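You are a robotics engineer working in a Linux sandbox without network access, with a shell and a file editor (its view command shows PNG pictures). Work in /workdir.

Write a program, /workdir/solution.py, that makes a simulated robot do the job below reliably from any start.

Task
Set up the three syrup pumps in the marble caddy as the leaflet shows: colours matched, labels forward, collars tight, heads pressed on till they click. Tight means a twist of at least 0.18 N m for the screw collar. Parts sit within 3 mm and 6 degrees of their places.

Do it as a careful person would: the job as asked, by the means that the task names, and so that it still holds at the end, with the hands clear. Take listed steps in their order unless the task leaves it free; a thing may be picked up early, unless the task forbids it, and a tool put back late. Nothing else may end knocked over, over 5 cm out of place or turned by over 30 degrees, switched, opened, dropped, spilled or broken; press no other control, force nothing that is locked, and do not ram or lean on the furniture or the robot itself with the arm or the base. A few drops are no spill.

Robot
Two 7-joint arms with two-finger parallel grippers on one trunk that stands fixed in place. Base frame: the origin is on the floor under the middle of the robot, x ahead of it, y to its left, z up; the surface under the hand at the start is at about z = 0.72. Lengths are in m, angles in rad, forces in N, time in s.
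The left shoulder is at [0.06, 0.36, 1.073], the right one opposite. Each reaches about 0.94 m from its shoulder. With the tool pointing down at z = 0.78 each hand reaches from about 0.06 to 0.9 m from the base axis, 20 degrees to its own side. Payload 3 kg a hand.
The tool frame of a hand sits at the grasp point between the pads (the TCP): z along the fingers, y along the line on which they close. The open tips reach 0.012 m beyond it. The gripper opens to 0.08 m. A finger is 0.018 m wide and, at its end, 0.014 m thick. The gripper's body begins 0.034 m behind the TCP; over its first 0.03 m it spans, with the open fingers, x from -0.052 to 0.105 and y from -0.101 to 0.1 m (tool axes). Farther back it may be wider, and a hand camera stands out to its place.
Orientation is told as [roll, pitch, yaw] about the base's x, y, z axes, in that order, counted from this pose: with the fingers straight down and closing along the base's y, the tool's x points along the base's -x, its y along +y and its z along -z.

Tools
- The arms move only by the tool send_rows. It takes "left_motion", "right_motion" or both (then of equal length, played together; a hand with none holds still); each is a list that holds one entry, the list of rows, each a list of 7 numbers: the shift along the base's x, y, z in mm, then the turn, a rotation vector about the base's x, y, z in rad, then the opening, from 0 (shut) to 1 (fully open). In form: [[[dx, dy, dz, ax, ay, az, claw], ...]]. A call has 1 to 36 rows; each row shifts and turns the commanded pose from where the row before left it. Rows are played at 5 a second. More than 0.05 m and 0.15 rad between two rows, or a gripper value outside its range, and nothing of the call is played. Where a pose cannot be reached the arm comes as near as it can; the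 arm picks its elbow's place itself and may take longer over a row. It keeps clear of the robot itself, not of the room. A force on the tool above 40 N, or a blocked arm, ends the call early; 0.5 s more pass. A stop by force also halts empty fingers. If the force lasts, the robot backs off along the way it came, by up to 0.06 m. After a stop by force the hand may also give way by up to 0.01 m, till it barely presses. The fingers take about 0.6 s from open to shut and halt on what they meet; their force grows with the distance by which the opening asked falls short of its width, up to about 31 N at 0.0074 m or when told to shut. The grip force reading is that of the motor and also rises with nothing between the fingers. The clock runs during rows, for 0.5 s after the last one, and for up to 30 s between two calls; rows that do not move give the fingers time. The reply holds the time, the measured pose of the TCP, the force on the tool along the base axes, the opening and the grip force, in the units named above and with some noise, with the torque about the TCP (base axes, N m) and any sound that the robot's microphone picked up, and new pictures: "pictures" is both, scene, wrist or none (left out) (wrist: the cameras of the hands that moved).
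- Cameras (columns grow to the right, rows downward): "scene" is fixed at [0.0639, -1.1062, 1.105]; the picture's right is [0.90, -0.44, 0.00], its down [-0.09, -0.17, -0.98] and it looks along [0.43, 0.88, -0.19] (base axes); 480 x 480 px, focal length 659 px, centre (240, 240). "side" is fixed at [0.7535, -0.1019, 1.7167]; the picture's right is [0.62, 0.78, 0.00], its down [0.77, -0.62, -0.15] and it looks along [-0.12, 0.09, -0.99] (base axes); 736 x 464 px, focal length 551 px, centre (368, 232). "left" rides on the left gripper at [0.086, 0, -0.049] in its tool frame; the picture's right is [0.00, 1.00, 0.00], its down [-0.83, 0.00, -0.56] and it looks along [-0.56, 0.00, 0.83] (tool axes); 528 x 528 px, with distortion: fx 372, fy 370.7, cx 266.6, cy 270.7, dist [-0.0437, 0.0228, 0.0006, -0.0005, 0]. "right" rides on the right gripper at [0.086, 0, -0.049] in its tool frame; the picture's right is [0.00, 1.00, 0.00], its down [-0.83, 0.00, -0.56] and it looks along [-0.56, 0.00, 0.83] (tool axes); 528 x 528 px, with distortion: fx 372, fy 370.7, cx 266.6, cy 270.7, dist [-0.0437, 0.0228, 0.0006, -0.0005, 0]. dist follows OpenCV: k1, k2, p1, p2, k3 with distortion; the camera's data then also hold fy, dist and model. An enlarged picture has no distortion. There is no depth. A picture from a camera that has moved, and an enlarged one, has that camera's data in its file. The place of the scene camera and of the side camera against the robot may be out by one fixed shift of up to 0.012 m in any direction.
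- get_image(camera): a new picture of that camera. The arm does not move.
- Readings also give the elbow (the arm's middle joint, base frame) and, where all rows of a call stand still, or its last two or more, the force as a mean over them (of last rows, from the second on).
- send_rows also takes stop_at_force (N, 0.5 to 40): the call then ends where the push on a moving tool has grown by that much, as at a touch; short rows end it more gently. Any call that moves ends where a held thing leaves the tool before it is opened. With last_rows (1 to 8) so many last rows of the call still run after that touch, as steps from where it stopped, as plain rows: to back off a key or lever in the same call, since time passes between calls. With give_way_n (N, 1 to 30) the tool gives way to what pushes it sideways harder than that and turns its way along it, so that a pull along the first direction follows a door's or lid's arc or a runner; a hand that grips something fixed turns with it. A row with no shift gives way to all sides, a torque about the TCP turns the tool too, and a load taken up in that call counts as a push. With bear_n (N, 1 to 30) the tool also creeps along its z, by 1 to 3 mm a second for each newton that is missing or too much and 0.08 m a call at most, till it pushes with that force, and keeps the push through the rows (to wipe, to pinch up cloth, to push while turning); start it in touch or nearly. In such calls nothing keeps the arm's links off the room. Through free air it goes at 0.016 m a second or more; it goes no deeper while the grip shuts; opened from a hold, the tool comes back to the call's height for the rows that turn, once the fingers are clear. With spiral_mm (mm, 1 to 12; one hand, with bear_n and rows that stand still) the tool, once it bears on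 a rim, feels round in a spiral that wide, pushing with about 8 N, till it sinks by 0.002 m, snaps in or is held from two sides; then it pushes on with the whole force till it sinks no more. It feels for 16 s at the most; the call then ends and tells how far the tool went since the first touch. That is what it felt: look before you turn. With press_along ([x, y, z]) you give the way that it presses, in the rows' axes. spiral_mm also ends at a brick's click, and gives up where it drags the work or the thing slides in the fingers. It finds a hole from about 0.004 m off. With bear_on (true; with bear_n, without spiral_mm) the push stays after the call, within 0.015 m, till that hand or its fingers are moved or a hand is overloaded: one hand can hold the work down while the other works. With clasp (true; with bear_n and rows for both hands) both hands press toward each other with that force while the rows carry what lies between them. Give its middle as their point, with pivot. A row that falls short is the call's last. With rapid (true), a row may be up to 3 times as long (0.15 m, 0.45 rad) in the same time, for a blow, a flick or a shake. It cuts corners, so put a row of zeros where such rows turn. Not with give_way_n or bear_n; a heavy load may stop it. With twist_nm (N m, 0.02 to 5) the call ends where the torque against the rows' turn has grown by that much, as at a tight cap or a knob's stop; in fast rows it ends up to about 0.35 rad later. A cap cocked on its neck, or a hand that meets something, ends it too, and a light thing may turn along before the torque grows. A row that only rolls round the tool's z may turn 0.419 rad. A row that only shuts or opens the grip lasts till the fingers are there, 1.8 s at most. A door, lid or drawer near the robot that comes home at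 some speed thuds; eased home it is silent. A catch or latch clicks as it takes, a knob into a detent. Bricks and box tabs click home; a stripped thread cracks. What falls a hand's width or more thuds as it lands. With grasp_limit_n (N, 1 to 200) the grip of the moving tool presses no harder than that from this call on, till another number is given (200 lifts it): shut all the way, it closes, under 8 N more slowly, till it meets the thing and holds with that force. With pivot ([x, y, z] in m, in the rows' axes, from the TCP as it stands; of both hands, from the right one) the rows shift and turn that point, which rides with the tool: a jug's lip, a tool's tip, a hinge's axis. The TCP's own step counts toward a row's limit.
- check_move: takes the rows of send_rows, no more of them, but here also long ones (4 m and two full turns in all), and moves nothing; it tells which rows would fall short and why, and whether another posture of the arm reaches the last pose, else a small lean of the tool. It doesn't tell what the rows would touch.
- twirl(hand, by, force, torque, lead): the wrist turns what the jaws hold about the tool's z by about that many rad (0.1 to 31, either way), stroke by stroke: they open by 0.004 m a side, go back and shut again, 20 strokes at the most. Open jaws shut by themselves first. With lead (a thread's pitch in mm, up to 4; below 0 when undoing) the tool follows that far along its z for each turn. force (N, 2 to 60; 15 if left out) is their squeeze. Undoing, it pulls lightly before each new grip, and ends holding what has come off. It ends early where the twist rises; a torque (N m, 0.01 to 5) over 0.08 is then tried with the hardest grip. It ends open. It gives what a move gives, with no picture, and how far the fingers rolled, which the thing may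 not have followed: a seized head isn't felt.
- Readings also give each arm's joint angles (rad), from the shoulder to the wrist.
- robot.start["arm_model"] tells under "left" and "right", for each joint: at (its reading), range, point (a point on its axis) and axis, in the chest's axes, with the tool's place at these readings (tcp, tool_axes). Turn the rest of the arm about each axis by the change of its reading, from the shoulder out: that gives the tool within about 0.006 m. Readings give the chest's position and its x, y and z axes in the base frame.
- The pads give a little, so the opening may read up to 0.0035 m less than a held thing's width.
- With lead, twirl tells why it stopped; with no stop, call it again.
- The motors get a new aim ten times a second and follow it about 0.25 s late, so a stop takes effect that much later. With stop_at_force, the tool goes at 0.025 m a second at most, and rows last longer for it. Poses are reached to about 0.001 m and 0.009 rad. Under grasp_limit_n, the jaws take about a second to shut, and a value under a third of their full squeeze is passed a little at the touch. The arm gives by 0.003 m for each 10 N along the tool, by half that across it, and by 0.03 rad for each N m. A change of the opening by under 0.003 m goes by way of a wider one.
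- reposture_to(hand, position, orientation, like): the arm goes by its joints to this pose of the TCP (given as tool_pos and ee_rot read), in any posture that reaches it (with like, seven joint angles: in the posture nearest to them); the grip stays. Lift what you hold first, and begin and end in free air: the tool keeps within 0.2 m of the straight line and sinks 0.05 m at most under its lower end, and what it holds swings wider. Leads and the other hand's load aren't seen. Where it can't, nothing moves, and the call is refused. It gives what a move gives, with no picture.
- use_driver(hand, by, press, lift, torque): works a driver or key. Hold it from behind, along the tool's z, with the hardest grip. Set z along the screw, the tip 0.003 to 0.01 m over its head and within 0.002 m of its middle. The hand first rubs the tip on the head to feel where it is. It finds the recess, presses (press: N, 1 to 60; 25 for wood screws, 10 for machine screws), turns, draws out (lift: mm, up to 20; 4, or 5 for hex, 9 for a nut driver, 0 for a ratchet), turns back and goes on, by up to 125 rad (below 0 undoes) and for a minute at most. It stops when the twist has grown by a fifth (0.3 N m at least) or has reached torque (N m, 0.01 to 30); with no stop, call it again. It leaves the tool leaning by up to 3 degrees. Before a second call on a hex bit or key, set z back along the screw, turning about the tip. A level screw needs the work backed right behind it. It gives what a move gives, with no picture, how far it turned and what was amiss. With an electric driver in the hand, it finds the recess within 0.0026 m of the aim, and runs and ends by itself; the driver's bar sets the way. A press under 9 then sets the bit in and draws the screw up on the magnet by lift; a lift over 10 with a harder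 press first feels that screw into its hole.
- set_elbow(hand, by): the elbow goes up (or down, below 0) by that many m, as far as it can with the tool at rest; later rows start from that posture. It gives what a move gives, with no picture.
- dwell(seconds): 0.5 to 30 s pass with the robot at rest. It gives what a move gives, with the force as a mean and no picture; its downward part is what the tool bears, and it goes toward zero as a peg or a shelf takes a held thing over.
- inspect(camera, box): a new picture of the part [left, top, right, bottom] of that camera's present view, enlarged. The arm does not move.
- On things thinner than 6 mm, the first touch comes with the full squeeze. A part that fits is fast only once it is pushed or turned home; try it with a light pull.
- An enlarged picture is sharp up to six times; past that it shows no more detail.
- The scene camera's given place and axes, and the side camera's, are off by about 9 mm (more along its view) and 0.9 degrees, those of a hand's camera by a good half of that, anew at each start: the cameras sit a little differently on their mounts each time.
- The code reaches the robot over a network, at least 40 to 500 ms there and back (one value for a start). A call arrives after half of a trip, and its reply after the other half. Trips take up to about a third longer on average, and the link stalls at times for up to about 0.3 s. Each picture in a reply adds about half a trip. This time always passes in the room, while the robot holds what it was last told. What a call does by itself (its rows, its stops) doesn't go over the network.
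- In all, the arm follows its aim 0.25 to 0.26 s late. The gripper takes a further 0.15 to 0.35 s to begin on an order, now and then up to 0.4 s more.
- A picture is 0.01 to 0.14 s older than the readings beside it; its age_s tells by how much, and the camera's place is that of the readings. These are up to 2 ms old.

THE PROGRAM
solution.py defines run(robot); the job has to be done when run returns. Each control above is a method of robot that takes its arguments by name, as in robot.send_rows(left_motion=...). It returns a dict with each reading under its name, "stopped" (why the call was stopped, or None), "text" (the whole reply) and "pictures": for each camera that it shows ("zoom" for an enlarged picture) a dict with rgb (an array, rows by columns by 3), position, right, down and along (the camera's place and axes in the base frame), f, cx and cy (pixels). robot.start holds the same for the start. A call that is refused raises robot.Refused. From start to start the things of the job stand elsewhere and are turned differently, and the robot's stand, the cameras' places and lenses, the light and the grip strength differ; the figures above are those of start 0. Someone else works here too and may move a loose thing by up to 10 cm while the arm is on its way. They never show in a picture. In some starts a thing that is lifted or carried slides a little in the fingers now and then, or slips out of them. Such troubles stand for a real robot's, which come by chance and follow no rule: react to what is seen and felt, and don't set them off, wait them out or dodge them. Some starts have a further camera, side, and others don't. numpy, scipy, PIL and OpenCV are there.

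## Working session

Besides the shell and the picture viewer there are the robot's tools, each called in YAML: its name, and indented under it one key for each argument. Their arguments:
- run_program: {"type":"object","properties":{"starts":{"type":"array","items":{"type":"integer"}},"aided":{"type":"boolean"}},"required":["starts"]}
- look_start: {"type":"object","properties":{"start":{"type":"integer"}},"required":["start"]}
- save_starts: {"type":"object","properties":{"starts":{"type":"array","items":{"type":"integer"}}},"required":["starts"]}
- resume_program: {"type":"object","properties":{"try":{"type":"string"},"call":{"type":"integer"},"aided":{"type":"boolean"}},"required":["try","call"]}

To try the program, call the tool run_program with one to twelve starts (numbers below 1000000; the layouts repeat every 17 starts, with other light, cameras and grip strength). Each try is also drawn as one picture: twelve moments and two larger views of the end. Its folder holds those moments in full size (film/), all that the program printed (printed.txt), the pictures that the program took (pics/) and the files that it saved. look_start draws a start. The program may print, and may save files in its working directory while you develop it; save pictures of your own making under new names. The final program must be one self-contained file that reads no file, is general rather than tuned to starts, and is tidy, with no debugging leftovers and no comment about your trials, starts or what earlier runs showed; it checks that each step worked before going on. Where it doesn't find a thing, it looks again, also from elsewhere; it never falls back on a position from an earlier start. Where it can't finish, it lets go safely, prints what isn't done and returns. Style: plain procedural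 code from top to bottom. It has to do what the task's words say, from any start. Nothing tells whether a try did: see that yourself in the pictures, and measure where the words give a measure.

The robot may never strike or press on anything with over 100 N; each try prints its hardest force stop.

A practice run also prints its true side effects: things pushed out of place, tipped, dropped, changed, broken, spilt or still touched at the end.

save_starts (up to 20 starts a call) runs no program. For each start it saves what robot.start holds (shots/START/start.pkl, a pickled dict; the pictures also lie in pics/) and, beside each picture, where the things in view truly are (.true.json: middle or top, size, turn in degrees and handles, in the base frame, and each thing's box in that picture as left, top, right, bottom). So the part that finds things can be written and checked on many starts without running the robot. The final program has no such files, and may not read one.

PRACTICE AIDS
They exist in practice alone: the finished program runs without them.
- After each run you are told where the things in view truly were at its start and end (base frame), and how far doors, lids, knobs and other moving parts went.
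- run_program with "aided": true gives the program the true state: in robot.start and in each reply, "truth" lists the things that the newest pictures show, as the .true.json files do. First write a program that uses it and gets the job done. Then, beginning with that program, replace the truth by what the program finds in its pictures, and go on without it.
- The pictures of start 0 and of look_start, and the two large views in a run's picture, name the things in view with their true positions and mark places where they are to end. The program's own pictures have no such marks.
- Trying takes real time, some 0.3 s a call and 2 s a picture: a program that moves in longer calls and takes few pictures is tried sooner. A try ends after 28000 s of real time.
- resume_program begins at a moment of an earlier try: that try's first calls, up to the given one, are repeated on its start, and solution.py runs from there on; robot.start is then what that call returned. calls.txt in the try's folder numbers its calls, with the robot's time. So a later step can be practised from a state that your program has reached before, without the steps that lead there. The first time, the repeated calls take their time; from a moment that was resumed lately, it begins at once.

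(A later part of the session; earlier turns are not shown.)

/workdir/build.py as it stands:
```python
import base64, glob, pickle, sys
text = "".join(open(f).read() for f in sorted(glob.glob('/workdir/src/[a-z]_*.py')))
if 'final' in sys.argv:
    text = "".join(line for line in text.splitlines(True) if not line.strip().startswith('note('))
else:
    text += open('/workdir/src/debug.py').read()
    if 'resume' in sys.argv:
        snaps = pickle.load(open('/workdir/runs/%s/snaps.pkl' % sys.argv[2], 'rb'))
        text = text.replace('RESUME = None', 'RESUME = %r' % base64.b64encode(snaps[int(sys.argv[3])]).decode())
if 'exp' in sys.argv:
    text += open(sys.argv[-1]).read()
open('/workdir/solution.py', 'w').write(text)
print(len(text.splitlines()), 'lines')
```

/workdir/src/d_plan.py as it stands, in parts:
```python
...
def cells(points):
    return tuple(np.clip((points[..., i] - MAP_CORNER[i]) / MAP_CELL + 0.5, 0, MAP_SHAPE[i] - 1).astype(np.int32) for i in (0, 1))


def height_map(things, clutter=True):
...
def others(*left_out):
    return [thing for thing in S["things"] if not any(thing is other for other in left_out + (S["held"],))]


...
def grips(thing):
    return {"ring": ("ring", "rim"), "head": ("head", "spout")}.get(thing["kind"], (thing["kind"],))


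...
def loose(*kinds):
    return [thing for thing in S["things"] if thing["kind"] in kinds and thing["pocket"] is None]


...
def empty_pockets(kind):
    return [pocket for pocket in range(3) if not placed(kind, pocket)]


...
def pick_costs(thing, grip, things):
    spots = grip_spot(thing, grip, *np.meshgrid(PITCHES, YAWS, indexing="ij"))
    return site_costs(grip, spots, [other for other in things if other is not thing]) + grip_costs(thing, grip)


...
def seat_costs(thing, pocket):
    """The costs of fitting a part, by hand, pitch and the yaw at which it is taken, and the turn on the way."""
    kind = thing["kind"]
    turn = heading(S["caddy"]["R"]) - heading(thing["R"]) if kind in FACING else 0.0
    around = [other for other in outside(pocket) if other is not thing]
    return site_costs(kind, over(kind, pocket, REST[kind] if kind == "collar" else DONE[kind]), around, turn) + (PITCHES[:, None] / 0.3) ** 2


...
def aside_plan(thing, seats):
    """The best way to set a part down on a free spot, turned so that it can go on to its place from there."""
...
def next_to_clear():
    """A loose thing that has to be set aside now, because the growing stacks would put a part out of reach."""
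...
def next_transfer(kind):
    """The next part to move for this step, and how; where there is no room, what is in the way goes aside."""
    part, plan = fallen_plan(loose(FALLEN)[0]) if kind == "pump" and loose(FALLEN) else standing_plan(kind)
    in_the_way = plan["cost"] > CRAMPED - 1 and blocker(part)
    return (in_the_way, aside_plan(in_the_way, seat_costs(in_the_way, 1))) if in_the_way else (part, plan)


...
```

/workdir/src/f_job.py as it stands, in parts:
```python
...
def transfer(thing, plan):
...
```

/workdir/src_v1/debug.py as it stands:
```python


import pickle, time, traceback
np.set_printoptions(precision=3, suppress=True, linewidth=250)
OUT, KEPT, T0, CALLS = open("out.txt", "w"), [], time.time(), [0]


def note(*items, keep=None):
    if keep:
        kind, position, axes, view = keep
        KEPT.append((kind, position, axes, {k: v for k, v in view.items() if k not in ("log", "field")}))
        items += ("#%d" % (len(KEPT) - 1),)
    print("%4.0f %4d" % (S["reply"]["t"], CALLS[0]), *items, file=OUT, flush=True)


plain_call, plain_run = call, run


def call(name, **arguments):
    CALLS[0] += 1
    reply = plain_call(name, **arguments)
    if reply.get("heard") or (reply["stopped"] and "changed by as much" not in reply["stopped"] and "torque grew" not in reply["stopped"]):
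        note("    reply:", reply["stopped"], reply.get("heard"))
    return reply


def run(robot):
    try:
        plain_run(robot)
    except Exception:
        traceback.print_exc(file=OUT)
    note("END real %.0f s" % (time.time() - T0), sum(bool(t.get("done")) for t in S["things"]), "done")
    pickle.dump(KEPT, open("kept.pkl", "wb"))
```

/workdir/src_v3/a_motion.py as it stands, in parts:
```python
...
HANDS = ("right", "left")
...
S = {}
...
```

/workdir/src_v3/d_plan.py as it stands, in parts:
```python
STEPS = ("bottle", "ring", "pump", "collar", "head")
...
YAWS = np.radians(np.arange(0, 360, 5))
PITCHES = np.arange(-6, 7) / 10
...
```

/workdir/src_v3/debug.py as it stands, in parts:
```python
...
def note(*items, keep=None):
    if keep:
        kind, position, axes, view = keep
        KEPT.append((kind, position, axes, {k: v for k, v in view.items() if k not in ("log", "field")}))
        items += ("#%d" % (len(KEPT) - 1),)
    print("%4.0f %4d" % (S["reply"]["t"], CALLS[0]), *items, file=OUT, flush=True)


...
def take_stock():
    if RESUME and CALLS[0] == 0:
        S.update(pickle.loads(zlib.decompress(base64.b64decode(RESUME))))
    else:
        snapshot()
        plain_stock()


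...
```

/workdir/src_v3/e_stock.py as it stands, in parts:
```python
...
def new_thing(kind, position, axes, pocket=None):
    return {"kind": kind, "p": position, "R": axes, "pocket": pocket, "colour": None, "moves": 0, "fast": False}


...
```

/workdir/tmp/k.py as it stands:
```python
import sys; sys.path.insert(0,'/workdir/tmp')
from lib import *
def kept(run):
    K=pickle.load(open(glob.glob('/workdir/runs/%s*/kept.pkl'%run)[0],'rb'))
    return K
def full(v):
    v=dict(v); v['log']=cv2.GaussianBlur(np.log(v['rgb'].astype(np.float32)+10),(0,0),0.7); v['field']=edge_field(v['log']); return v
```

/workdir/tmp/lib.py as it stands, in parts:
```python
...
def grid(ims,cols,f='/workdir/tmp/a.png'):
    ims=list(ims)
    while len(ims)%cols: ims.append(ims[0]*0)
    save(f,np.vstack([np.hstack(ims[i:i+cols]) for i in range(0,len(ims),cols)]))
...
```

```bash
cd /workdir && cat > tmp/x3.py <<'EOF'


def tight_spots(ring, where, rng):
    pumps = np.array([t["p"] for t in loose("pump")])
    top = height_map(others(ring))
    low = cv2.distanceTransform((height_map(others(ring), False) == 0).astype(np.uint8), cv2.DIST_L2, 5) * 2
    tall = cv2.distanceTransform((top < S["table"] + 0.04).astype(np.uint8), cv2.DIST_L2, 5) * 2
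    for _ in range(3000):
        if where == "rack":
            p = pumps.mean(0) + [rng.uniform(-0.1, 0.1), rng.uniform(-0.08, 0.08), 0]
        else:
            p = np.array([rng.uniform(0.75, 0.87), rng.uniform(-0.25, 0.1), 0])
        p[2] = S["table"]
        if low[cells(p)] > 40 and 38 < tall[cells(p)] < 58:
            yield p


def stage(ring, where, want, rng):
    for n, p in enumerate(tight_spots(ring, where, rng)):
        if n > 25:
            break
        ghost = new_thing("ring", p, np.eye(3))
        costs = {grip: pick_costs(ghost, grip, others(ring)) for grip in grips(ghost)}
        grip = min(costs, key=lambda g: costs[g].min())
        c = costs[grip]
        if not (39 < c.min() < np.inf if want == "cramped" else grip == "rim" and c.min() < np.inf):
            continue
        h, i, j = np.unravel_index(c.argmin(), c.shape)
        here = pick_costs(ring, grip, others())[h, i]
        if here.min() < 12:
            note("STAGE", where, want, grip, "%.1f" % c.min())
            transfer(ring, {"cost": here.min(), "hand": HANDS[h], "pitch": PITCHES[i], "grip": grip, "pick_yaw": YAWS[here.argmin()],
                            "place_yaw": YAWS[j], "spot": p})
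            ring["moves"] = 0
            return True
    return False


def do_job():
    take_stock()
    rng = np.random.default_rng(1)
    if S["surveys"] == 1:
        for pitch in (0.3, -0.3, 0.5, -0.1):
            i = int(round(pitch * 10)) + 6
            ring = min(loose("ring"), key=lambda r: pick_costs(r, "rim", others())[:, i].min())
            c = pick_costs(ring, "rim", others())[:, i]
            h, j = np.unravel_index(c.argmin(), c.shape)
            if c.min() < 12:
                note("STAGE rim", pitch)
                transfer(ring, {"cost": c.min(), "hand": HANDS[h], "pitch": PITCHES[i], "grip": "rim", "pick_yaw": YAWS[j], "place_yaw": YAWS[j], "spot": ring["p"].copy()})
                ring["moves"] = 0
        rings = loose("ring")
        for where, want in (("rack", "cramped"), ("leaflet", "cramped"), ("rack", "rim"), ("leaflet", "rim")):
            for ring in rings:
                if stage(ring, where, want, rng):
                    rings = [r for r in rings if r is not ring]
                    break
        take_stock()
    for _ in range(15):
        thing = next_to_clear()
        if not thing:
            break
        transfer(thing, aside_plan(thing, seat_costs(thing, 1)))
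    for kind in STEPS[:2]:
        for _ in range(20):
            if not empty_pockets(kind):
                break
            transfer(*next_transfer(kind))
EOF
python build.py exp tmp/x3.py
```

```text
1694 lines
```

run_program:
  starts: [8,14,15,12,16]
  aided: true

```text
start 8: the program ran to its end; ended at 1394 s after 449 calls; force stops 0; side effects: syrups chocolate ring on the floor; picture: runs/031_start8/film.png
truly, at the start (base frame, m): marble syrup caddy middle [0.629, -0.034, 0.737], turned -94.0 degrees; square chocolate bottle middle [0.764, 0.027, 0.784], turned -132.0 degrees; brown neck ring middle [0.52, -0.012, 0.724], turned -66.0 degrees; syrup pump middle [0.497, 0.197, 0.801], turned -91.0 degrees; square caramel bottle middle [0.395, -0.016, 0.784], turned -69.0 degrees; orange neck ring middle [0.63, -0.259, 0.724], turned -22.0 degrees; syrup pump middle [0.562, 0.197, 0.801], turned -91.0 degrees; square vanilla bottle middle [0.408, 0.122, 0.784], turned 117.0 degrees; yellow neck ring middle [0.75, -0.146, 0.724], turned -160.0 degrees; syrup pump middle [0.627, 0.196, 0.801], turned -91.0 degrees; screw collar middle [0.522, -0.197, 0.729], turned 86.0 degrees; pump head middle [0.448, -0.304, 0.732], turned 60.0 degrees; screw collar middle [0.599, -0.344, 0.729], turned 105.0 degrees; pump head middle [0.751, -0.284, 0.732], turned 165.0 degrees; screw collar middle [0.715, -0.353, 0.729], turned 12.0 degrees; pump head middle [0.434, -0.106, 0.732], turned -11.0 degrees
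truly, at the end (base frame, m): marble syrup caddy middle [0.629, -0.034, 0.737], turned -94.0 degrees; square chocolate bottle middle [0.764, 0.027, 0.784], turned -132.0 degrees; brown neck ring middle [0.553, 0.371, 0.004], turned -29.0 degrees; syrup pump middle [0.497, 0.197, 0.801], turned -91.0 degrees; square caramel bottle middle [0.395, -0.016, 0.784], turned -69.0 degrees; orange neck ring middle [0.782, -0.102, 0.724], turned -142.0 degrees; syrup pump middle [0.562, 0.197, 0.801], turned -91.0 degrees; square vanilla bottle middle [0.408, 0.122, 0.784], turned 117.0 degrees; yellow neck ring middle [0.542, 0.117, 0.724], turned -70.0 degrees; syrup pump middle [0.627, 0.196, 0.801], turned -91.0 degrees; screw collar middle [0.522, -0.197, 0.729], turned 86.0 degrees; pump head middle [0.448, -0.304, 0.732], turned 60.0 degrees; screw collar middle [0.599, -0.344, 0.729], turned 105.0 degrees; pump head middle [0.751, -0.284, 0.732], turned 165.0 degrees; screw collar middle [0.715, -0.353, 0.729], turned 12.0 degrees; pump head middle [0.434, -0.106, 0.732], turned -11.0 degrees
the chocolate ring isn't where it was
a ring is not to be seen
a ring is not to be seen
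a ring is not to be seen
a ring is not to be seen
a ring is not to be seen
not done: the bottle in pocket 1
not done: the bottle in pocket 2
not done: the bottle in pocket 3
not done: the ring in pocket 1
not done: the ring in pocket 2
not done: the ring in pocket 3
not done: the pump in pocket 1
not done: the pump in pocket 2
not done: the pump in pocket 3
not done: the collar in pocket 1
not done: the collar in pocket 2
not done: the collar in pocket 3
not done: the head in pocket 1
not done: the head in pocket 2
not done: the head in pocket 3

start 14: the program ran to its end; ended at 1661 s after 515 calls; force stops 0; side effects: none; picture: runs/031_start14/film.png
truly, at the start (base frame, m): marble syrup caddy middle [0.655, -0.055, 0.737], turned -90.0 degrees; square chocolate bottle middle [0.558, 0.049, 0.784], turned 16.0 degrees; brown neck ring middle [0.386, -0.329, 0.724], turned -154.0 degrees; syrup pump middle [0.604, 0.173, 0.801], turned -89.0 degrees; square caramel bottle middle [0.757, -0.052, 0.784], turned 28.0 degrees; orange neck ring middle [0.418, 0.055, 0.724], turned -79.0 degrees; syrup pump middle [0.669, 0.174, 0.801], turned -89.0 degrees; square vanilla bottle middle [0.766, 0.044, 0.784], turned -67.0 degrees; yellow neck ring middle [0.468, 0.133, 0.724], turned 132.0 degrees; syrup pump middle [0.734, 0.175, 0.801], turned -89.0 degrees; screw collar middle [0.551, -0.252, 0.729], turned -73.0 degrees; pump head middle [0.597, -0.328, 0.732], turned 165.0 degrees; screw collar middle [0.774, -0.149, 0.729], turned 91.0 degrees; pump head middle [0.487, -0.175, 0.732], turned -167.0 degrees; screw collar middle [0.576, -0.056, 0.729], turned 47.0 degrees; pump head middle [0.692, -0.336, 0.732], turned -52.0 degrees
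truly, at the end (base frame, m): marble syrup caddy middle [0.655, -0.055, 0.737], turned -90.0 degrees; square chocolate bottle middle [0.558, 0.049, 0.784], turned 16.0 degrees; brown neck ring middle [0.756, 0.24, 0.724], turned -131.0 degrees; syrup pump middle [0.604, 0.173, 0.801], turned -89.0 degrees; square caramel bottle middle [0.567, -0.012, 0.756], turned 23.0 degrees; orange neck ring middle [0.816, -0.24, 0.724], turned 155.0 degrees; syrup pump middle [0.669, 0.174, 0.801], turned -89.0 degrees; square vanilla bottle middle [0.766, 0.044, 0.784], turned -67.0 degrees; yellow neck ring middle [0.672, 0.248, 0.724], turned 47.0 degrees; syrup pump middle [0.734, 0.175, 0.801], turned -89.0 degrees; screw collar middle [0.551, -0.252, 0.729], turned -73.0 degrees; pump head middle [0.597, -0.328, 0.732], turned 165.0 degrees; screw collar middle [0.774, -0.149, 0.729], turned 91.0 degrees; pump head middle [0.487, -0.175, 0.732], turned -167.0 degrees; screw collar middle [0.594, -0.063, 0.729], turned 45.0 degrees; pump head middle [0.692, -0.336, 0.732], turned -52.0 degrees
stopped in row 12 (right hand): the held thing left the tool; the commanded pose is now the measured one
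a bottle is not to be seen
a bottle is not to be seen
a bottle is not to be seen
a bottle is not to be seen
a bottle is not to be seen
not done: the bottle in pocket 1
not done: the bottle in pocket 2
not done: the bottle in pocket 3
not done: the ring in pocket 1
not done: the ring in pocket 2
not done: the ring in pocket 3
not done: the pump in pocket 1
not done: the pump in pocket 2
not done: the pump in pocket 3
not done: the collar in pocket 1
not done: the collar in pocket 2
not done: the collar in pocket 3
not done: the head in pocket 1
not done: the head in pocket 2
not done: the head in pocket 3

start 15: the program ran to its end; ended at 1423 s after 460 calls; force stops 0; side effects: syrups chocolate ring on the floor; picture: runs/031_start15/film.png
truly, at the start (base frame, m): marble syrup caddy middle [0.619, -0.014, 0.737], turned -92.0 degrees; square chocolate bottle middle [0.73, 0.031, 0.784], turned 96.0 degrees; brown neck ring middle [0.471, 0.184, 0.724], turned 91.0 degrees; syrup pump middle [0.552, 0.252, 0.801], turned -92.0 degrees; square caramel bottle middle [0.737, -0.036, 0.784], turned 171.0 degrees; orange neck ring middle [0.745, -0.125, 0.724], turned 137.0 degrees; syrup pump middle [0.617, 0.25, 0.801], turned -92.0 degrees; square vanilla bottle middle [0.43, 0.0, 0.784], turned -90.0 degrees; yellow neck ring middle [0.524, 0.044, 0.724], turned 24.0 degrees; syrup pump middle [0.682, 0.247, 0.801], turned -92.0 degrees; screw collar middle [0.672, -0.183, 0.729], turned 17.0 degrees; pump head middle [0.362, -0.054, 0.732], turned -90.0 degrees; screw collar middle [0.765, -0.211, 0.729], turned -157.0 degrees; pump head middle [0.505, -0.172, 0.732], turned 13.0 degrees; screw collar middle [0.605, -0.215, 0.729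], turned -90.0 degrees; pump head middle [0.852, -0.299, 0.732], turned 60.0 degrees
truly, at the end (base frame, m): marble syrup caddy middle [0.619, -0.014, 0.737], turned -92.0 degrees; square chocolate bottle middle [0.73, 0.031, 0.784], turned 96.0 degrees; brown neck ring middle [0.634, -0.009, 0.004], turned -30.0 degrees; syrup pump middle [0.552, 0.252, 0.801], turned -92.0 degrees; square caramel bottle middle [0.737, -0.036, 0.784], turned 171.0 degrees; orange neck ring middle [0.781, -0.102, 0.724], turned -3.0 degrees; syrup pump middle [0.617, 0.25, 0.801], turned -92.0 degrees; square vanilla bottle middle [0.43, 0.0, 0.784], turned -90.0 degrees; yellow neck ring middle [0.626, 0.173, 0.724], turned 99.0 degrees; syrup pump middle [0.682, 0.247, 0.801], turned -92.0 degrees; screw collar middle [0.672, -0.183, 0.729], turned 17.0 degrees; pump head middle [0.362, -0.054, 0.732], turned -90.0 degrees; screw collar middle [0.765, -0.211, 0.729], turned -157.0 degrees; pump head middle [0.505, -0.172, 0.732], turned 13.0 degrees; screw collar middle [0.605, -0.215, 0.729], turned -90.0 degrees; pump head middle [0.852, -0.299, 0.732], turned 60.0 degrees
the chocolate ring isn't where it was
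a ring is not to be seen
a ring is not to be seen
a ring is not to be seen
a ring is not to be seen
a ring is not to be seen
not done: the bottle in pocket 1
not done: the bottle in pocket 2
not done: the bottle in pocket 3
not done: the ring in pocket 1
not done: the ring in pocket 2
not done: the ring in pocket 3
not done: the pump in pocket 1
not done: the pump in pocket 2
not done: the pump in pocket 3
not done: the collar in pocket 1
not done: the collar in pocket 2
not done: the collar in pocket 3
not done: the head in pocket 1
not done: the head in pocket 2
not done: the head in pocket 3

start 12: the program ran to its end; ended at 1107 s after 401 calls; force stops 0; side effects: none; picture: runs/031_start12/film.png
truly, at the start (base frame, m): marble syrup caddy middle [0.658, 0.02, 0.737], turned -95.0 degrees; square chocolate bottle middle [0.766, 0.105, 0.784], turned -141.0 degrees; brown neck ring middle [0.476, -0.018, 0.724], turned 96.0 degrees; syrup pump middle [0.53, 0.24, 0.801], turned -95.0 degrees; square caramel bottle middle [0.796, 0.205, 0.784], turned -132.0 degrees; orange neck ring middle [0.448, 0.08, 0.724], turned -65.0 degrees; syrup pump middle [0.595, 0.234, 0.801], turned -95.0 degrees; square vanilla bottle middle [0.488, 0.15, 0.784], turned -176.0 degrees; yellow neck ring middle [0.556, 0.116, 0.724], turned 163.0 degrees; syrup pump middle [0.659, 0.229, 0.801], turned -95.0 degrees; screw collar middle [0.542, -0.076, 0.729], turned -158.0 degrees; pump head middle [0.445, -0.136, 0.732], turned 50.0 degrees; screw collar middle [0.562, -0.196, 0.729], turned -111.0 degrees; pump head middle [0.763, -0.217, 0.732], turned -68.0 degrees; screw collar middle [0.745, -0.034, 0.729], turned 92.0 degrees; pump head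 middle [0.645, -0.172, 0.732], turned 129.0 degrees
truly, at the end (base frame, m): marble syrup caddy middle [0.658, 0.02, 0.737], turned -95.0 degrees; square chocolate bottle middle [0.664, 0.105, 0.794], turned -95.0 degrees; brown neck ring middle [0.664, 0.104, 0.834], turned 159.0 degrees; syrup pump middle [0.53, 0.24, 0.801], turned -95.0 degrees; square caramel bottle middle [0.657, 0.02, 0.794], turned -94.0 degrees; orange neck ring middle [0.658, 0.02, 0.834], turned -60.0 degrees; syrup pump middle [0.595, 0.234, 0.801], turned -95.0 degrees; square vanilla bottle middle [0.651, -0.066, 0.794], turned -94.0 degrees; yellow neck ring middle [0.651, -0.065, 0.834], turned -172.0 degrees; syrup pump middle [0.659, 0.229, 0.801], turned -95.0 degrees; screw collar middle [0.542, -0.076, 0.729], turned -158.0 degrees; pump head middle [0.445, -0.136, 0.732], turned 50.0 degrees; screw collar middle [0.562, -0.196, 0.729], turned -111.0 degrees; pump head middle [0.763, -0.217, 0.732], turned -68.0 degrees; screw collar middle [0.49, 0.007, 0.729], turned 119.0 degrees; pump head middle [0.645, -0.172, 0.732], turned 129.0 degrees
the chocolate ring isn't where it was
stopped in row 1 (left hand): the held thing left the tool; the commanded pose is now the measured one
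not done: the pump in pocket 1
not done: the pump in pocket 2
not done: the pump in pocket 3
not done: the collar in pocket 1
not done: the collar in pocket 2
not done: the collar in pocket 3
not done: the head in pocket 1
not done: the head in pocket 2
not done: the head in pocket 3

start 16: the program ran to its end; ended at 1258 s after 410 calls; force stops 0; side effects: syrups vanilla ring on the floor; picture: runs/031_start16/film.png
truly, at the start (base frame, m): marble syrup caddy middle [0.635, -0.078, 0.737], turned -87.0 degrees; square chocolate bottle middle [0.461, -0.165, 0.784], turned 10.0 degrees; brown neck ring middle [0.745, -0.171, 0.724], turned 16.0 degrees; syrup pump middle [0.643, 0.198, 0.801], turned -88.0 degrees; square caramel bottle middle [0.491, 0.114, 0.784], turned 92.0 degrees; orange neck ring middle [0.533, -0.264, 0.724], turned -63.0 degrees; syrup pump middle [0.707, 0.2, 0.801], turned -88.0 degrees; square vanilla bottle middle [0.436, 0.003, 0.784], turned 122.0 degrees; yellow neck ring middle [0.375, 0.088, 0.724], turned 147.0 degrees; syrup pump middle [0.772, 0.203, 0.801], turned -88.0 degrees; screw collar middle [0.596, -0.288, 0.729], turned -91.0 degrees; pump head middle [0.736, -0.253, 0.732], turned -52.0 degrees; screw collar middle [0.545, -0.152, 0.729], turned -78.0 degrees; pump head middle [0.422, -0.286, 0.732], turned -131.0 degrees; screw collar middle [0.769, -0.005, 0.729], turned 68.0 degrees; pump head middle [0.554, -0.353, 0.732], turned 80.0 degrees
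truly, at the end (base frame, m): marble syrup caddy middle [0.635, -0.078, 0.737], turned -87.0 degrees; square chocolate bottle middle [0.461, -0.165, 0.784], turned 10.0 degrees; brown neck ring middle [0.745, -0.171, 0.724], turned 16.0 degrees; syrup pump middle [0.643, 0.198, 0.801], turned -88.0 degrees; square caramel bottle middle [0.491, 0.114, 0.784], turned 92.0 degrees; orange neck ring middle [0.533, -0.264, 0.724], turned -63.0 degrees; syrup pump middle [0.707, 0.2, 0.801], turned -88.0 degrees; square vanilla bottle middle [0.436, 0.003, 0.784], turned 122.0 degrees; yellow neck ring middle [0.719, 0.273, 0.004], turned 166.0 degrees; syrup pump middle [0.772, 0.203, 0.801], turned -88.0 degrees; screw collar middle [0.596, -0.288, 0.729], turned -91.0 degrees; pump head middle [0.736, -0.253, 0.732], turned -52.0 degrees; screw collar middle [0.545, -0.152, 0.729], turned -78.0 degrees; pump head middle [0.422, -0.286, 0.732], turned -131.0 degrees; screw collar middle [0.769, -0.005, 0.729], turned 68.0 degrees; pump head middle [0.554, -0.353, 0.732], turned 80.0 degrees
the vanilla ring isn't where it was
a ring is not to be seen
a ring is not to be seen
a ring is not to be seen
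a ring is not to be seen
a ring is not to be seen
not done: the bottle in pocket 1
not done: the bottle in pocket 2
not done: the bottle in pocket 3
not done: the ring in pocket 1
not done: the ring in pocket 2
not done: the ring in pocket 3
not done: the pump in pocket 1
not done: the pump in pocket 2
not done: the pump in pocket 3
not done: the collar in pocket 1
not done: the collar in pocket 2
not done: the collar in pocket 3
not done: the head in pocket 1
not done: the head in pocket 2
not done: the head in pocket 3
```

```bash
cd /workdir; for s in 8 15 16 12; do echo "=== $s"; awk '/STAGE/{p=1} p{print} /TROUBLE/{if(p)exit}' runs/031_start$s/out.txt | grep -v "^   " | tail -32 | cut -c1-210; done
```

```text
=== 8
 384  135   confirm the vanilla ring 1.21 1.21 [ 0.751 -0.145  0.719] shift [ 0.418 -0.096  0.   ] 0.0 #16
 388  136   confirm the vanilla ring 1.22 1.14 [ 0.751 -0.145  0.719] shift [0.371 0.092 0.   ] 0.0 #17
 392  140   down [-0.298 -0.061 -0.203] [0.0, -0.5, 0.3]
 394  141   shut 0.037 31.0
 408  145   travel right [0.541 0.117 0.753] [ 0.    -0.     1.571] miss [-0.184 -0.817 -0.1  ] [-0.003 -0.002  0.003] [0.344, 0.951, 0.496, 1.613, -0.616, 0.737, -0.443]
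 409  146   hold -0.5 1.28 1.28 0.037 #18
 413  149   set down [ 0.377  0.256 -0.101]
 418  151   confirm the vanilla ring 1.21 1.21 [0.542 0.117 0.719] shift [-0.208 -0.764  0.   ] 0.0 #19
 418  151 STAGE leaflet cramped ring 42.0
 418  151 transfer the caramel ring [ 0.629 -0.253  0.719] {'cost': 2.33, 'hand': 'right', 'pitch': 0.6, 'grip': 'ring', 'pick_yaw': 5.5, 'place_yaw': 3.4, 'spot': [0.78, -0.1, 0.72]}
 431  154   travel right [ 0.629 -0.253  0.821] [ 0.     0.6   -0.785] miss [-1.414  0.594  0.411] [ 0.    -0.002 -0.002] [-0.188, 0.688, 0.283, 1.772, 0.29, 1.127, 0.675]
 431  154   confirm the caramel ring 1.18 1.18 [ 0.63  -0.254  0.719] shift [ 0.784 -0.911  0.   ] 0.0 #20
 436  155   confirm the caramel ring 1.13 0.96 [ 0.63  -0.254  0.719] shift [0.058 0.222 0.   ] 0.0 #21
 440  159   down [ 0.143  0.283 -0.489] [0.2, 0.2, -0.2]
 442  160   shut 0.0373 31.8
 463  165   travel right [ 0.782 -0.103  0.755] [0.    0.598 3.403] miss [ 0.704  0.758 -0.5  ] [0.004 0.006 0.011] [-0.075, 1.117, 0.429, 1.422, -1.473, 0.237, -2.014]
 464  166   hold -0.5 0.96 0.96 0.0373 #22
 468  169   set down [0.089 0.154 0.   ]
 473  171   confirm the caramel ring 1.02 1.02 [ 0.782 -0.103  0.719] shift [ 0.398 -0.144  0.   ] 0.0 #23
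 473  171 STAGE rack rim rim 8.5
 473  171 transfer the chocolate ring [ 0.521 -0.011  0.719] {'cost': 5.96, 'hand': 'left', 'pitch': -0.3, 'grip': 'rim', 'pick_yaw': 4.36, 'place_yaw': 4.8, 'spot': [0.55, 0.26, 0.72]}
 504  176   travel left [ 0.523 -0.006  0.82 ] [ 0.   -0.3  -1.92] miss [-1.196  0.398 -0.027] [-0.005 -0.004 -0.003] [0.644, 0.506, -0.003, 2.089, 0.597, 0.541, -1.798]
 504  176   confirm the chocolate ring 1.04 1.04 [ 0.52  -0.013  0.719] shift [-1.2   -1.566  0.   ] 0.0 #24
 508  177   confirm the chocolate ring 0.92 0.71 [ 0.52  -0.013  0.719] shift [-0.13  -0.217  0.   ] 0.0 #25
 513  181   down [ 0.533 -0.018 -0.227] [0.6, 0.9, 0.4]
 515  182   shut 0.0368 32.1
 530  186   travel left [0.554 0.263 0.755] [ 0.    -0.302 -1.484] miss [-0.23  -1.651  0.399] [-0.002 -0.005  0.006] [0.326, 0.529, -0.115, 2.286, 1.012, 0.414, -2.203]
 531  187   hold -1.0 0.96 0.96 0.0368 #26
 535  190   set down [-0.208  0.881 -0.212]
 536  191     reply: None thud, thud
 540  192   confirm the chocolate ring 0.23 0.23 [0.554 0.26  0.719] shift [-1.051  1.038  0.   ] 0.0 #27
 540  192 TROUBLE the chocolate ring isn't where it was
=== 15
 431  147   confirm the vanilla ring 1.11 1.11 [0.524 0.044 0.72 ] shift [-0.101  0.06   0.   ] 0.0 #16
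 436  148   confirm the vanilla ring 1.15 1.06 [0.524 0.044 0.72 ] shift [0.155 0.219 0.   ] 0.0 #17
 440  152   down [-0.038  0.039  0.248] [-0.3, 0.0, 0.5]
 442  153   shut 0.0369 27.1
 455  157   travel left [0.624 0.169 0.755] [ 0.    -0.098  1.134] miss [ 0.653 -0.631  0.6  ] [-0.003  0.004 -0.   ] [0.41, 0.675, -0.073, 2.005, -0.108, 0.452, 1.587]
 456  158   hold -0.5 1.05 1.05 0.0369 #18
 460  161   set down [-0.653 -0.279 -0.285]
 465  163   confirm the vanilla ring 1.10 1.10 [0.626 0.173 0.72 ] shift [-0.128 -0.205  0.   ] 0.0 #19
 465  163 STAGE leaflet cramped ring 41.1
 465  163 transfer the caramel ring [ 0.745 -0.125  0.72 ] {'cost': 1.53, 'hand': 'right', 'pitch': 0.0, 'grip': 'ring', 'pick_yaw': 2.18, 'place_yaw': 6.02, 'spot': [0.78, -0.1, 0.72]}
 488  167   travel right [ 0.745 -0.125  0.819] [0.    0.    2.182] miss [-0.424  0.221  0.287] [-0.004  0.     0.   ] [0.503, 0.873, -0.222, 1.433, 0.225, 0.859, -1.969]
 488  167   confirm the caramel ring 1.15 1.15 [ 0.745 -0.124  0.72 ] shift [-0.378  0.462  0.   ] 0.0 #20
 493  168   confirm the caramel ring 1.21 1.12 [ 0.745 -0.124  0.72 ] shift [0.001 0.158 0.   ] 0.0 #21
 501  175   down [-0.547  0.002  0.187] [0.5, 0.6, -0.8]
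 502  176   shut 0.0368 27.3
 518  180   travel right [ 0.782 -0.103  0.754] [ 0.    -0.    -0.262] miss [-0.903 -0.435  1.599] [-0.002 -0.002 -0.001] [0.654, 1.225, -0.525, 1.054, 0.595, 1.0, 0.372]
 520  181   hold -1.0 1.12 1.12 0.0368 #22
 524  184   set down [-0.91   0.739 -0.201]
 529  186   confirm the caramel ring 1.17 1.17 [ 0.781 -0.102  0.72 ] shift [ 0.59  -0.285  0.   ] 0.0 #23
 529  186 STAGE rack rim rim 8.5
 529  186 transfer the chocolate ring [0.473 0.181 0.72 ] {'cost': 4.98, 'hand': 'left', 'pitch': -0.3, 'grip': 'rim', 'pick_yaw': 6.11, 'place_yaw': 4.97, 'spot': [0.63, 0.3, 0.72]}
 548  190   travel left [0.468 0.182 0.821] [ 0.    -0.3   -0.175] miss [ 0.967  0.57  -0.037] [ 0.003 -0.003 -0.007] [0.757, 0.278, -0.464, 2.672, -0.759, -0.112, 0.915]
 548  190   confirm the chocolate ring 0.98 0.98 [0.473 0.18  0.72 ] shift [ 0.174 -0.248  0.   ] 0.0 #24
 552  191   confirm the chocolate ring 1.02 0.95 [0.473 0.18  0.72 ] shift [ 0.192 -0.035  0.   ] 0.0 #25
 558  196   down [0.401 0.253 0.463] [0.2, 0.0, -0.7]
 560  197   shut 0.0364 26.6
 575  201   travel left [0.633 0.308 0.756] [ 0.    -0.295 -1.309] miss [-0.479 -0.022 -0.1  ] [-0.002 -0.003 -0.002] [0.218, 0.641, -0.131, 2.073, 0.869, 0.473, -1.984]
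 576  202   hold -0.5 0.93 0.93 0.0364 #26
 580  205   set down [ 0.325 -0.144 -0.086]
 582  206     reply: None thud, thud
 585  207   confirm the chocolate ring 0.25 0.25 [0.632 0.31  0.72 ] shift [-1.98   6.969  0.   ] 0.0 #27
 585  207 TROUBLE the chocolate ring isn't where it was
=== 16
 276   95   confirm the vanilla ring 1.17 1.17 [0.375 0.087 0.72 ] shift [-0.549 -0.021  0.   ] 0.0 #8
 281   96   confirm the vanilla ring 1.25 1.13 [0.375 0.087 0.72 ] shift [-0.137 -0.164  0.   ] 0.0 #9
 284   99   down [0.177 0.127 0.259] [-0.1, -0.2, -0.7]
 286  100   shut 0.0364 39.2
 296  104   travel right [0.371 0.087 0.757] [0.    0.503 3.054] miss [-1.253 -0.429  0.499] [ 0.003 -0.     0.004] [0.311, 0.744, 0.709, 2.164, -1.618, 0.838, -0.803]
 297  105   hold 1.0 1.07 1.07 0.0364 #10
 301  108   set down [ 0.858 -0.11   0.272]
 306  110   confirm the vanilla ring 1.09 1.09 [0.377 0.087 0.72 ] shift [ 0.682 -0.226  0.   ] 0.0 #11
 306  110 STAGE rim -0.1
 306  110 transfer the vanilla ring [0.377 0.087 0.72 ] {'cost': 4.08, 'hand': 'left', 'pitch': -0.1, 'grip': 'rim', 'pick_yaw': 5.67, 'place_yaw': 5.67, 'spot': [0.38, 0.09, 0.72]}
 328  115   travel left [0.373 0.089 0.82 ] [ 0.    -0.1   -0.611] miss [-0.635  1.245 -0.334] [-0.004 -0.006 -0.002] [0.171, 0.197, 0.433, 2.717, -0.511, 0.159, 0.48]
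 328  115   confirm the vanilla ring 1.17 1.17 [0.377 0.087 0.72 ] shift [0.233 0.362 0.   ] 0.0 #12
 333  116   confirm the vanilla ring 1.29 1.22 [0.378 0.087 0.72 ] shift [ 0.068 -0.195  0.   ] 0.0 #13
 340  122   down [ 0.264  0.177 -0.134] [-0.9, 0.4, -0.7]
 341  123   shut 0.0369 38.9
 352  127   travel left [0.373 0.089 0.755] [ 0.    -0.101 -0.611] miss [ 0.19   0.938 -1.401] [ 0.007  0.002 -0.   ] [0.408, 0.435, 0.117, 2.581, -1.011, 0.054, 0.909]
 352  128   hold -1.0 1.16 1.16 0.0369 #14
 356  131   set down [-0.828  0.712 -0.401]
 362  133   confirm the vanilla ring 1.21 1.21 [0.38  0.089 0.72 ] shift [3.201 2.127 0.   ] 0.0 #15
 362  133 STAGE rack cramped rim 44.5
 362  133 transfer the vanilla ring [0.38  0.089 0.72 ] {'cost': 4.47, 'hand': 'left', 'pitch': -0.3, 'grip': 'rim', 'pick_yaw': 5.5, 'place_yaw': 5.06, 'spot': [0.72, 0.25, 0.72]}
 381  136   travel left [0.376 0.093 0.821] [ 0.    -0.3   -0.785] miss [ 0.832  0.339 -0.719] [0.002 0.003 0.005] [0.532, 0.209, 0.168, 2.826, 0.063, -0.187, -0.15]
 381  136   confirm the vanilla ring 1.19 1.19 [0.38  0.089 0.72 ] shift [ 0.028 -0.078  0.   ] 0.0 #16
 385  137   confirm the vanilla ring 1.25 1.16 [0.38  0.089 0.72 ] shift [-0.021 -0.038  0.   ] 0.0 #17
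 390  141   down [-0.075 -0.345 -0.419] [-0.7, 0.1, -0.3]
 391  142   shut 0.0362 39.1
 407  146   travel left [0.723 0.259 0.756] [ 0.    -0.302 -1.222] miss [-1.645  1.204 -0.801] [ 0.    -0.002 -0.   ] [-0.363, 0.902, 0.494, 1.785, -0.216, 0.435, -1.086]
 408  147   hold 0.0 1.08 1.08 0.0362 #18
 412  150   set down [ 0.365  0.075 -0.091]
 414  151     reply: None thud, thud
 417  152   confirm the vanilla ring 0.25 0.25 [0.722 0.258 0.72 ] shift [-2.607  3.813  0.   ] 0.0 #19
 417  152 TROUBLE the vanilla ring isn't where it was
=== 12
 187   50 STAGE rim 0.3
 187   50 transfer the chocolate ring [ 0.476 -0.018  0.72 ] {'cost': 4.44, 'hand': 'right', 'pitch': 0.3, 'grip': 'rim', 'pick_yaw': 1.57, 'place_yaw': 1.57, 'spot': [0.48, -0.02, 0.72]}
 207   54   travel right [ 0.476 -0.013  0.821] [0.    0.3   1.571] miss [0.358 0.394 0.259] [0.004 0.    0.   ] [0.075, 0.621, 0.7, 2.035, -0.754, 0.986, -0.307]
 207   54   confirm the chocolate ring 0.95 0.95 [ 0.476 -0.018  0.72 ] shift [ 0.008 -0.333  0.   ] 0.0 #0
 212   55   confirm the chocolate ring 0.55 0.08 [ 0.476 -0.019  0.72 ] shift [-0.119 -0.091  0.   ] 0.0 #1
 212   55 TROUBLE the chocolate ring isn't where it was
```

```bash
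cd /workdir/tmp && export OMP_NUM_THREADS=1 OPENBLAS_NUM_THREADS=1; python - <<'EOF'
from k import *
ims=[]
for run,ii in (('031_start8',(26,27)),('031_start15',(26,)),('031_start16',(18,))):
    K=kept(run)
    for i in ii: ims.append(K[i][3]['rgb'])
K=kept('031_start12'); ims+=[K[0][3]['rgb'],K[1][3]['rgb']]
grid(ims,3)
EOF
grep -v "^   " ../runs/031_start14/out.txt | grep -n "STAGE\|TROUBLE\|reply\|transfer\|set down" | cut -c1-200 | head -40
```

```text
16: 136   47 STAGE rim 0.3
17: 136   47 transfer the chocolate ring [ 0.387 -0.33   0.72 ] {'cost': 4.45, 'hand': 'right', 'pitch': 0.3, 'grip': 'rim', 'pick_yaw': 1.05, 'place_yaw': 1.05, 'spot': [0.39, -0.33, 0.72]}
25: 213   68   set down [ 0.168 -0.327 -0.191]
27: 218   70 STAGE rim -0.3
28: 218   70 transfer the caramel ring [0.418 0.055 0.72 ] {'cost': 4.46, 'hand': 'right', 'pitch': -0.3, 'grip': 'rim', 'pick_yaw': 1.13, 'place_yaw': 1.13, 'spot': [0.42, 0.05, 0.72]}
36: 257   87   set down [0.678 0.487 0.1  ]
38: 262   89 STAGE rim 0.5
39: 262   89 transfer the chocolate ring [ 0.387 -0.33   0.72 ] {'cost': 5.24, 'hand': 'right', 'pitch': 0.5, 'grip': 'rim', 'pick_yaw': 1.13, 'place_yaw': 1.13, 'spot': [0.39, -0.33, 0.72]}
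48: 303  108   set down [-0.34   0.513 -3.388]
50: 308  110 STAGE rim -0.1
51: 308  110 transfer the caramel ring [0.418 0.055 0.72 ] {'cost': 4.07, 'hand': 'right', 'pitch': -0.1, 'grip': 'rim', 'pick_yaw': 1.05, 'place_yaw': 1.05, 'spot': [0.42, 0.06, 0.72]}
59: 347  126   set down [-0.222  0.801 -0.006]
61: 352  128 STAGE rack cramped ring 40.0
62: 352  128 transfer the vanilla ring [0.468 0.133 0.72 ] {'cost': 0.04, 'hand': 'left', 'pitch': 0.0, 'grip': 'ring', 'pick_yaw': 6.2, 'place_yaw': 4.71, 'spot': [0.67, 0.25, 0.72]}
70: 409  148   set down [-0.038  0.662 -0.199]
72: 414  150 STAGE leaflet cramped ring 40.2
73: 414  150 transfer the caramel ring [0.418 0.056 0.72 ] {'cost': 0.07, 'hand': 'right', 'pitch': -0.1, 'grip': 'ring', 'pick_yaw': 2.27, 'place_yaw': 0.09, 'spot': [0.82, -0.24, 0.72]}
81: 470  170   set down [ 1.447  0.321 -0.1  ]
83: 475  172 STAGE rack rim rim 8.5
84: 475  172 transfer the chocolate ring [ 0.389 -0.334  0.72 ] {'cost': 8.86, 'hand': 'left', 'pitch': -0.3, 'grip': 'rim', 'pick_yaw': 4.71, 'place_yaw': 4.97, 'spot': [0.76, 0.24, 0.72]}
95: 567  196   set down [-0.167  0.483 -0.322]
111: 710  244 transfer the caramel bottle [ 0.757 -0.052  0.72 ] {'cost': 0.46, 'hand': 'right', 'pitch': -0.1, 'grip': 'bottle', 'pick_yaw': 0.61, 'place_yaw': 0.61, 'spot': [0.39, -0.03, 0.72]}
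117: 777  258     reply: stopped in row 12 (right hand): the held thing left the tool; the commanded pose is now the measured one None
118: 777  258 TROUBLE stopped in row 12 (right hand): the held thing left the tool; the commanded pose is now the measured one
126: 911  305 TROUBLE a bottle is not to be seen
137:1089  357 TROUBLE a bottle is not to be seen
147:1268  409 TROUBLE a bottle is not to be seen
156:1440  459 TROUBLE a bottle is not to be seen
167:1619  511 TROUBLE a bottle is not to be seen
```

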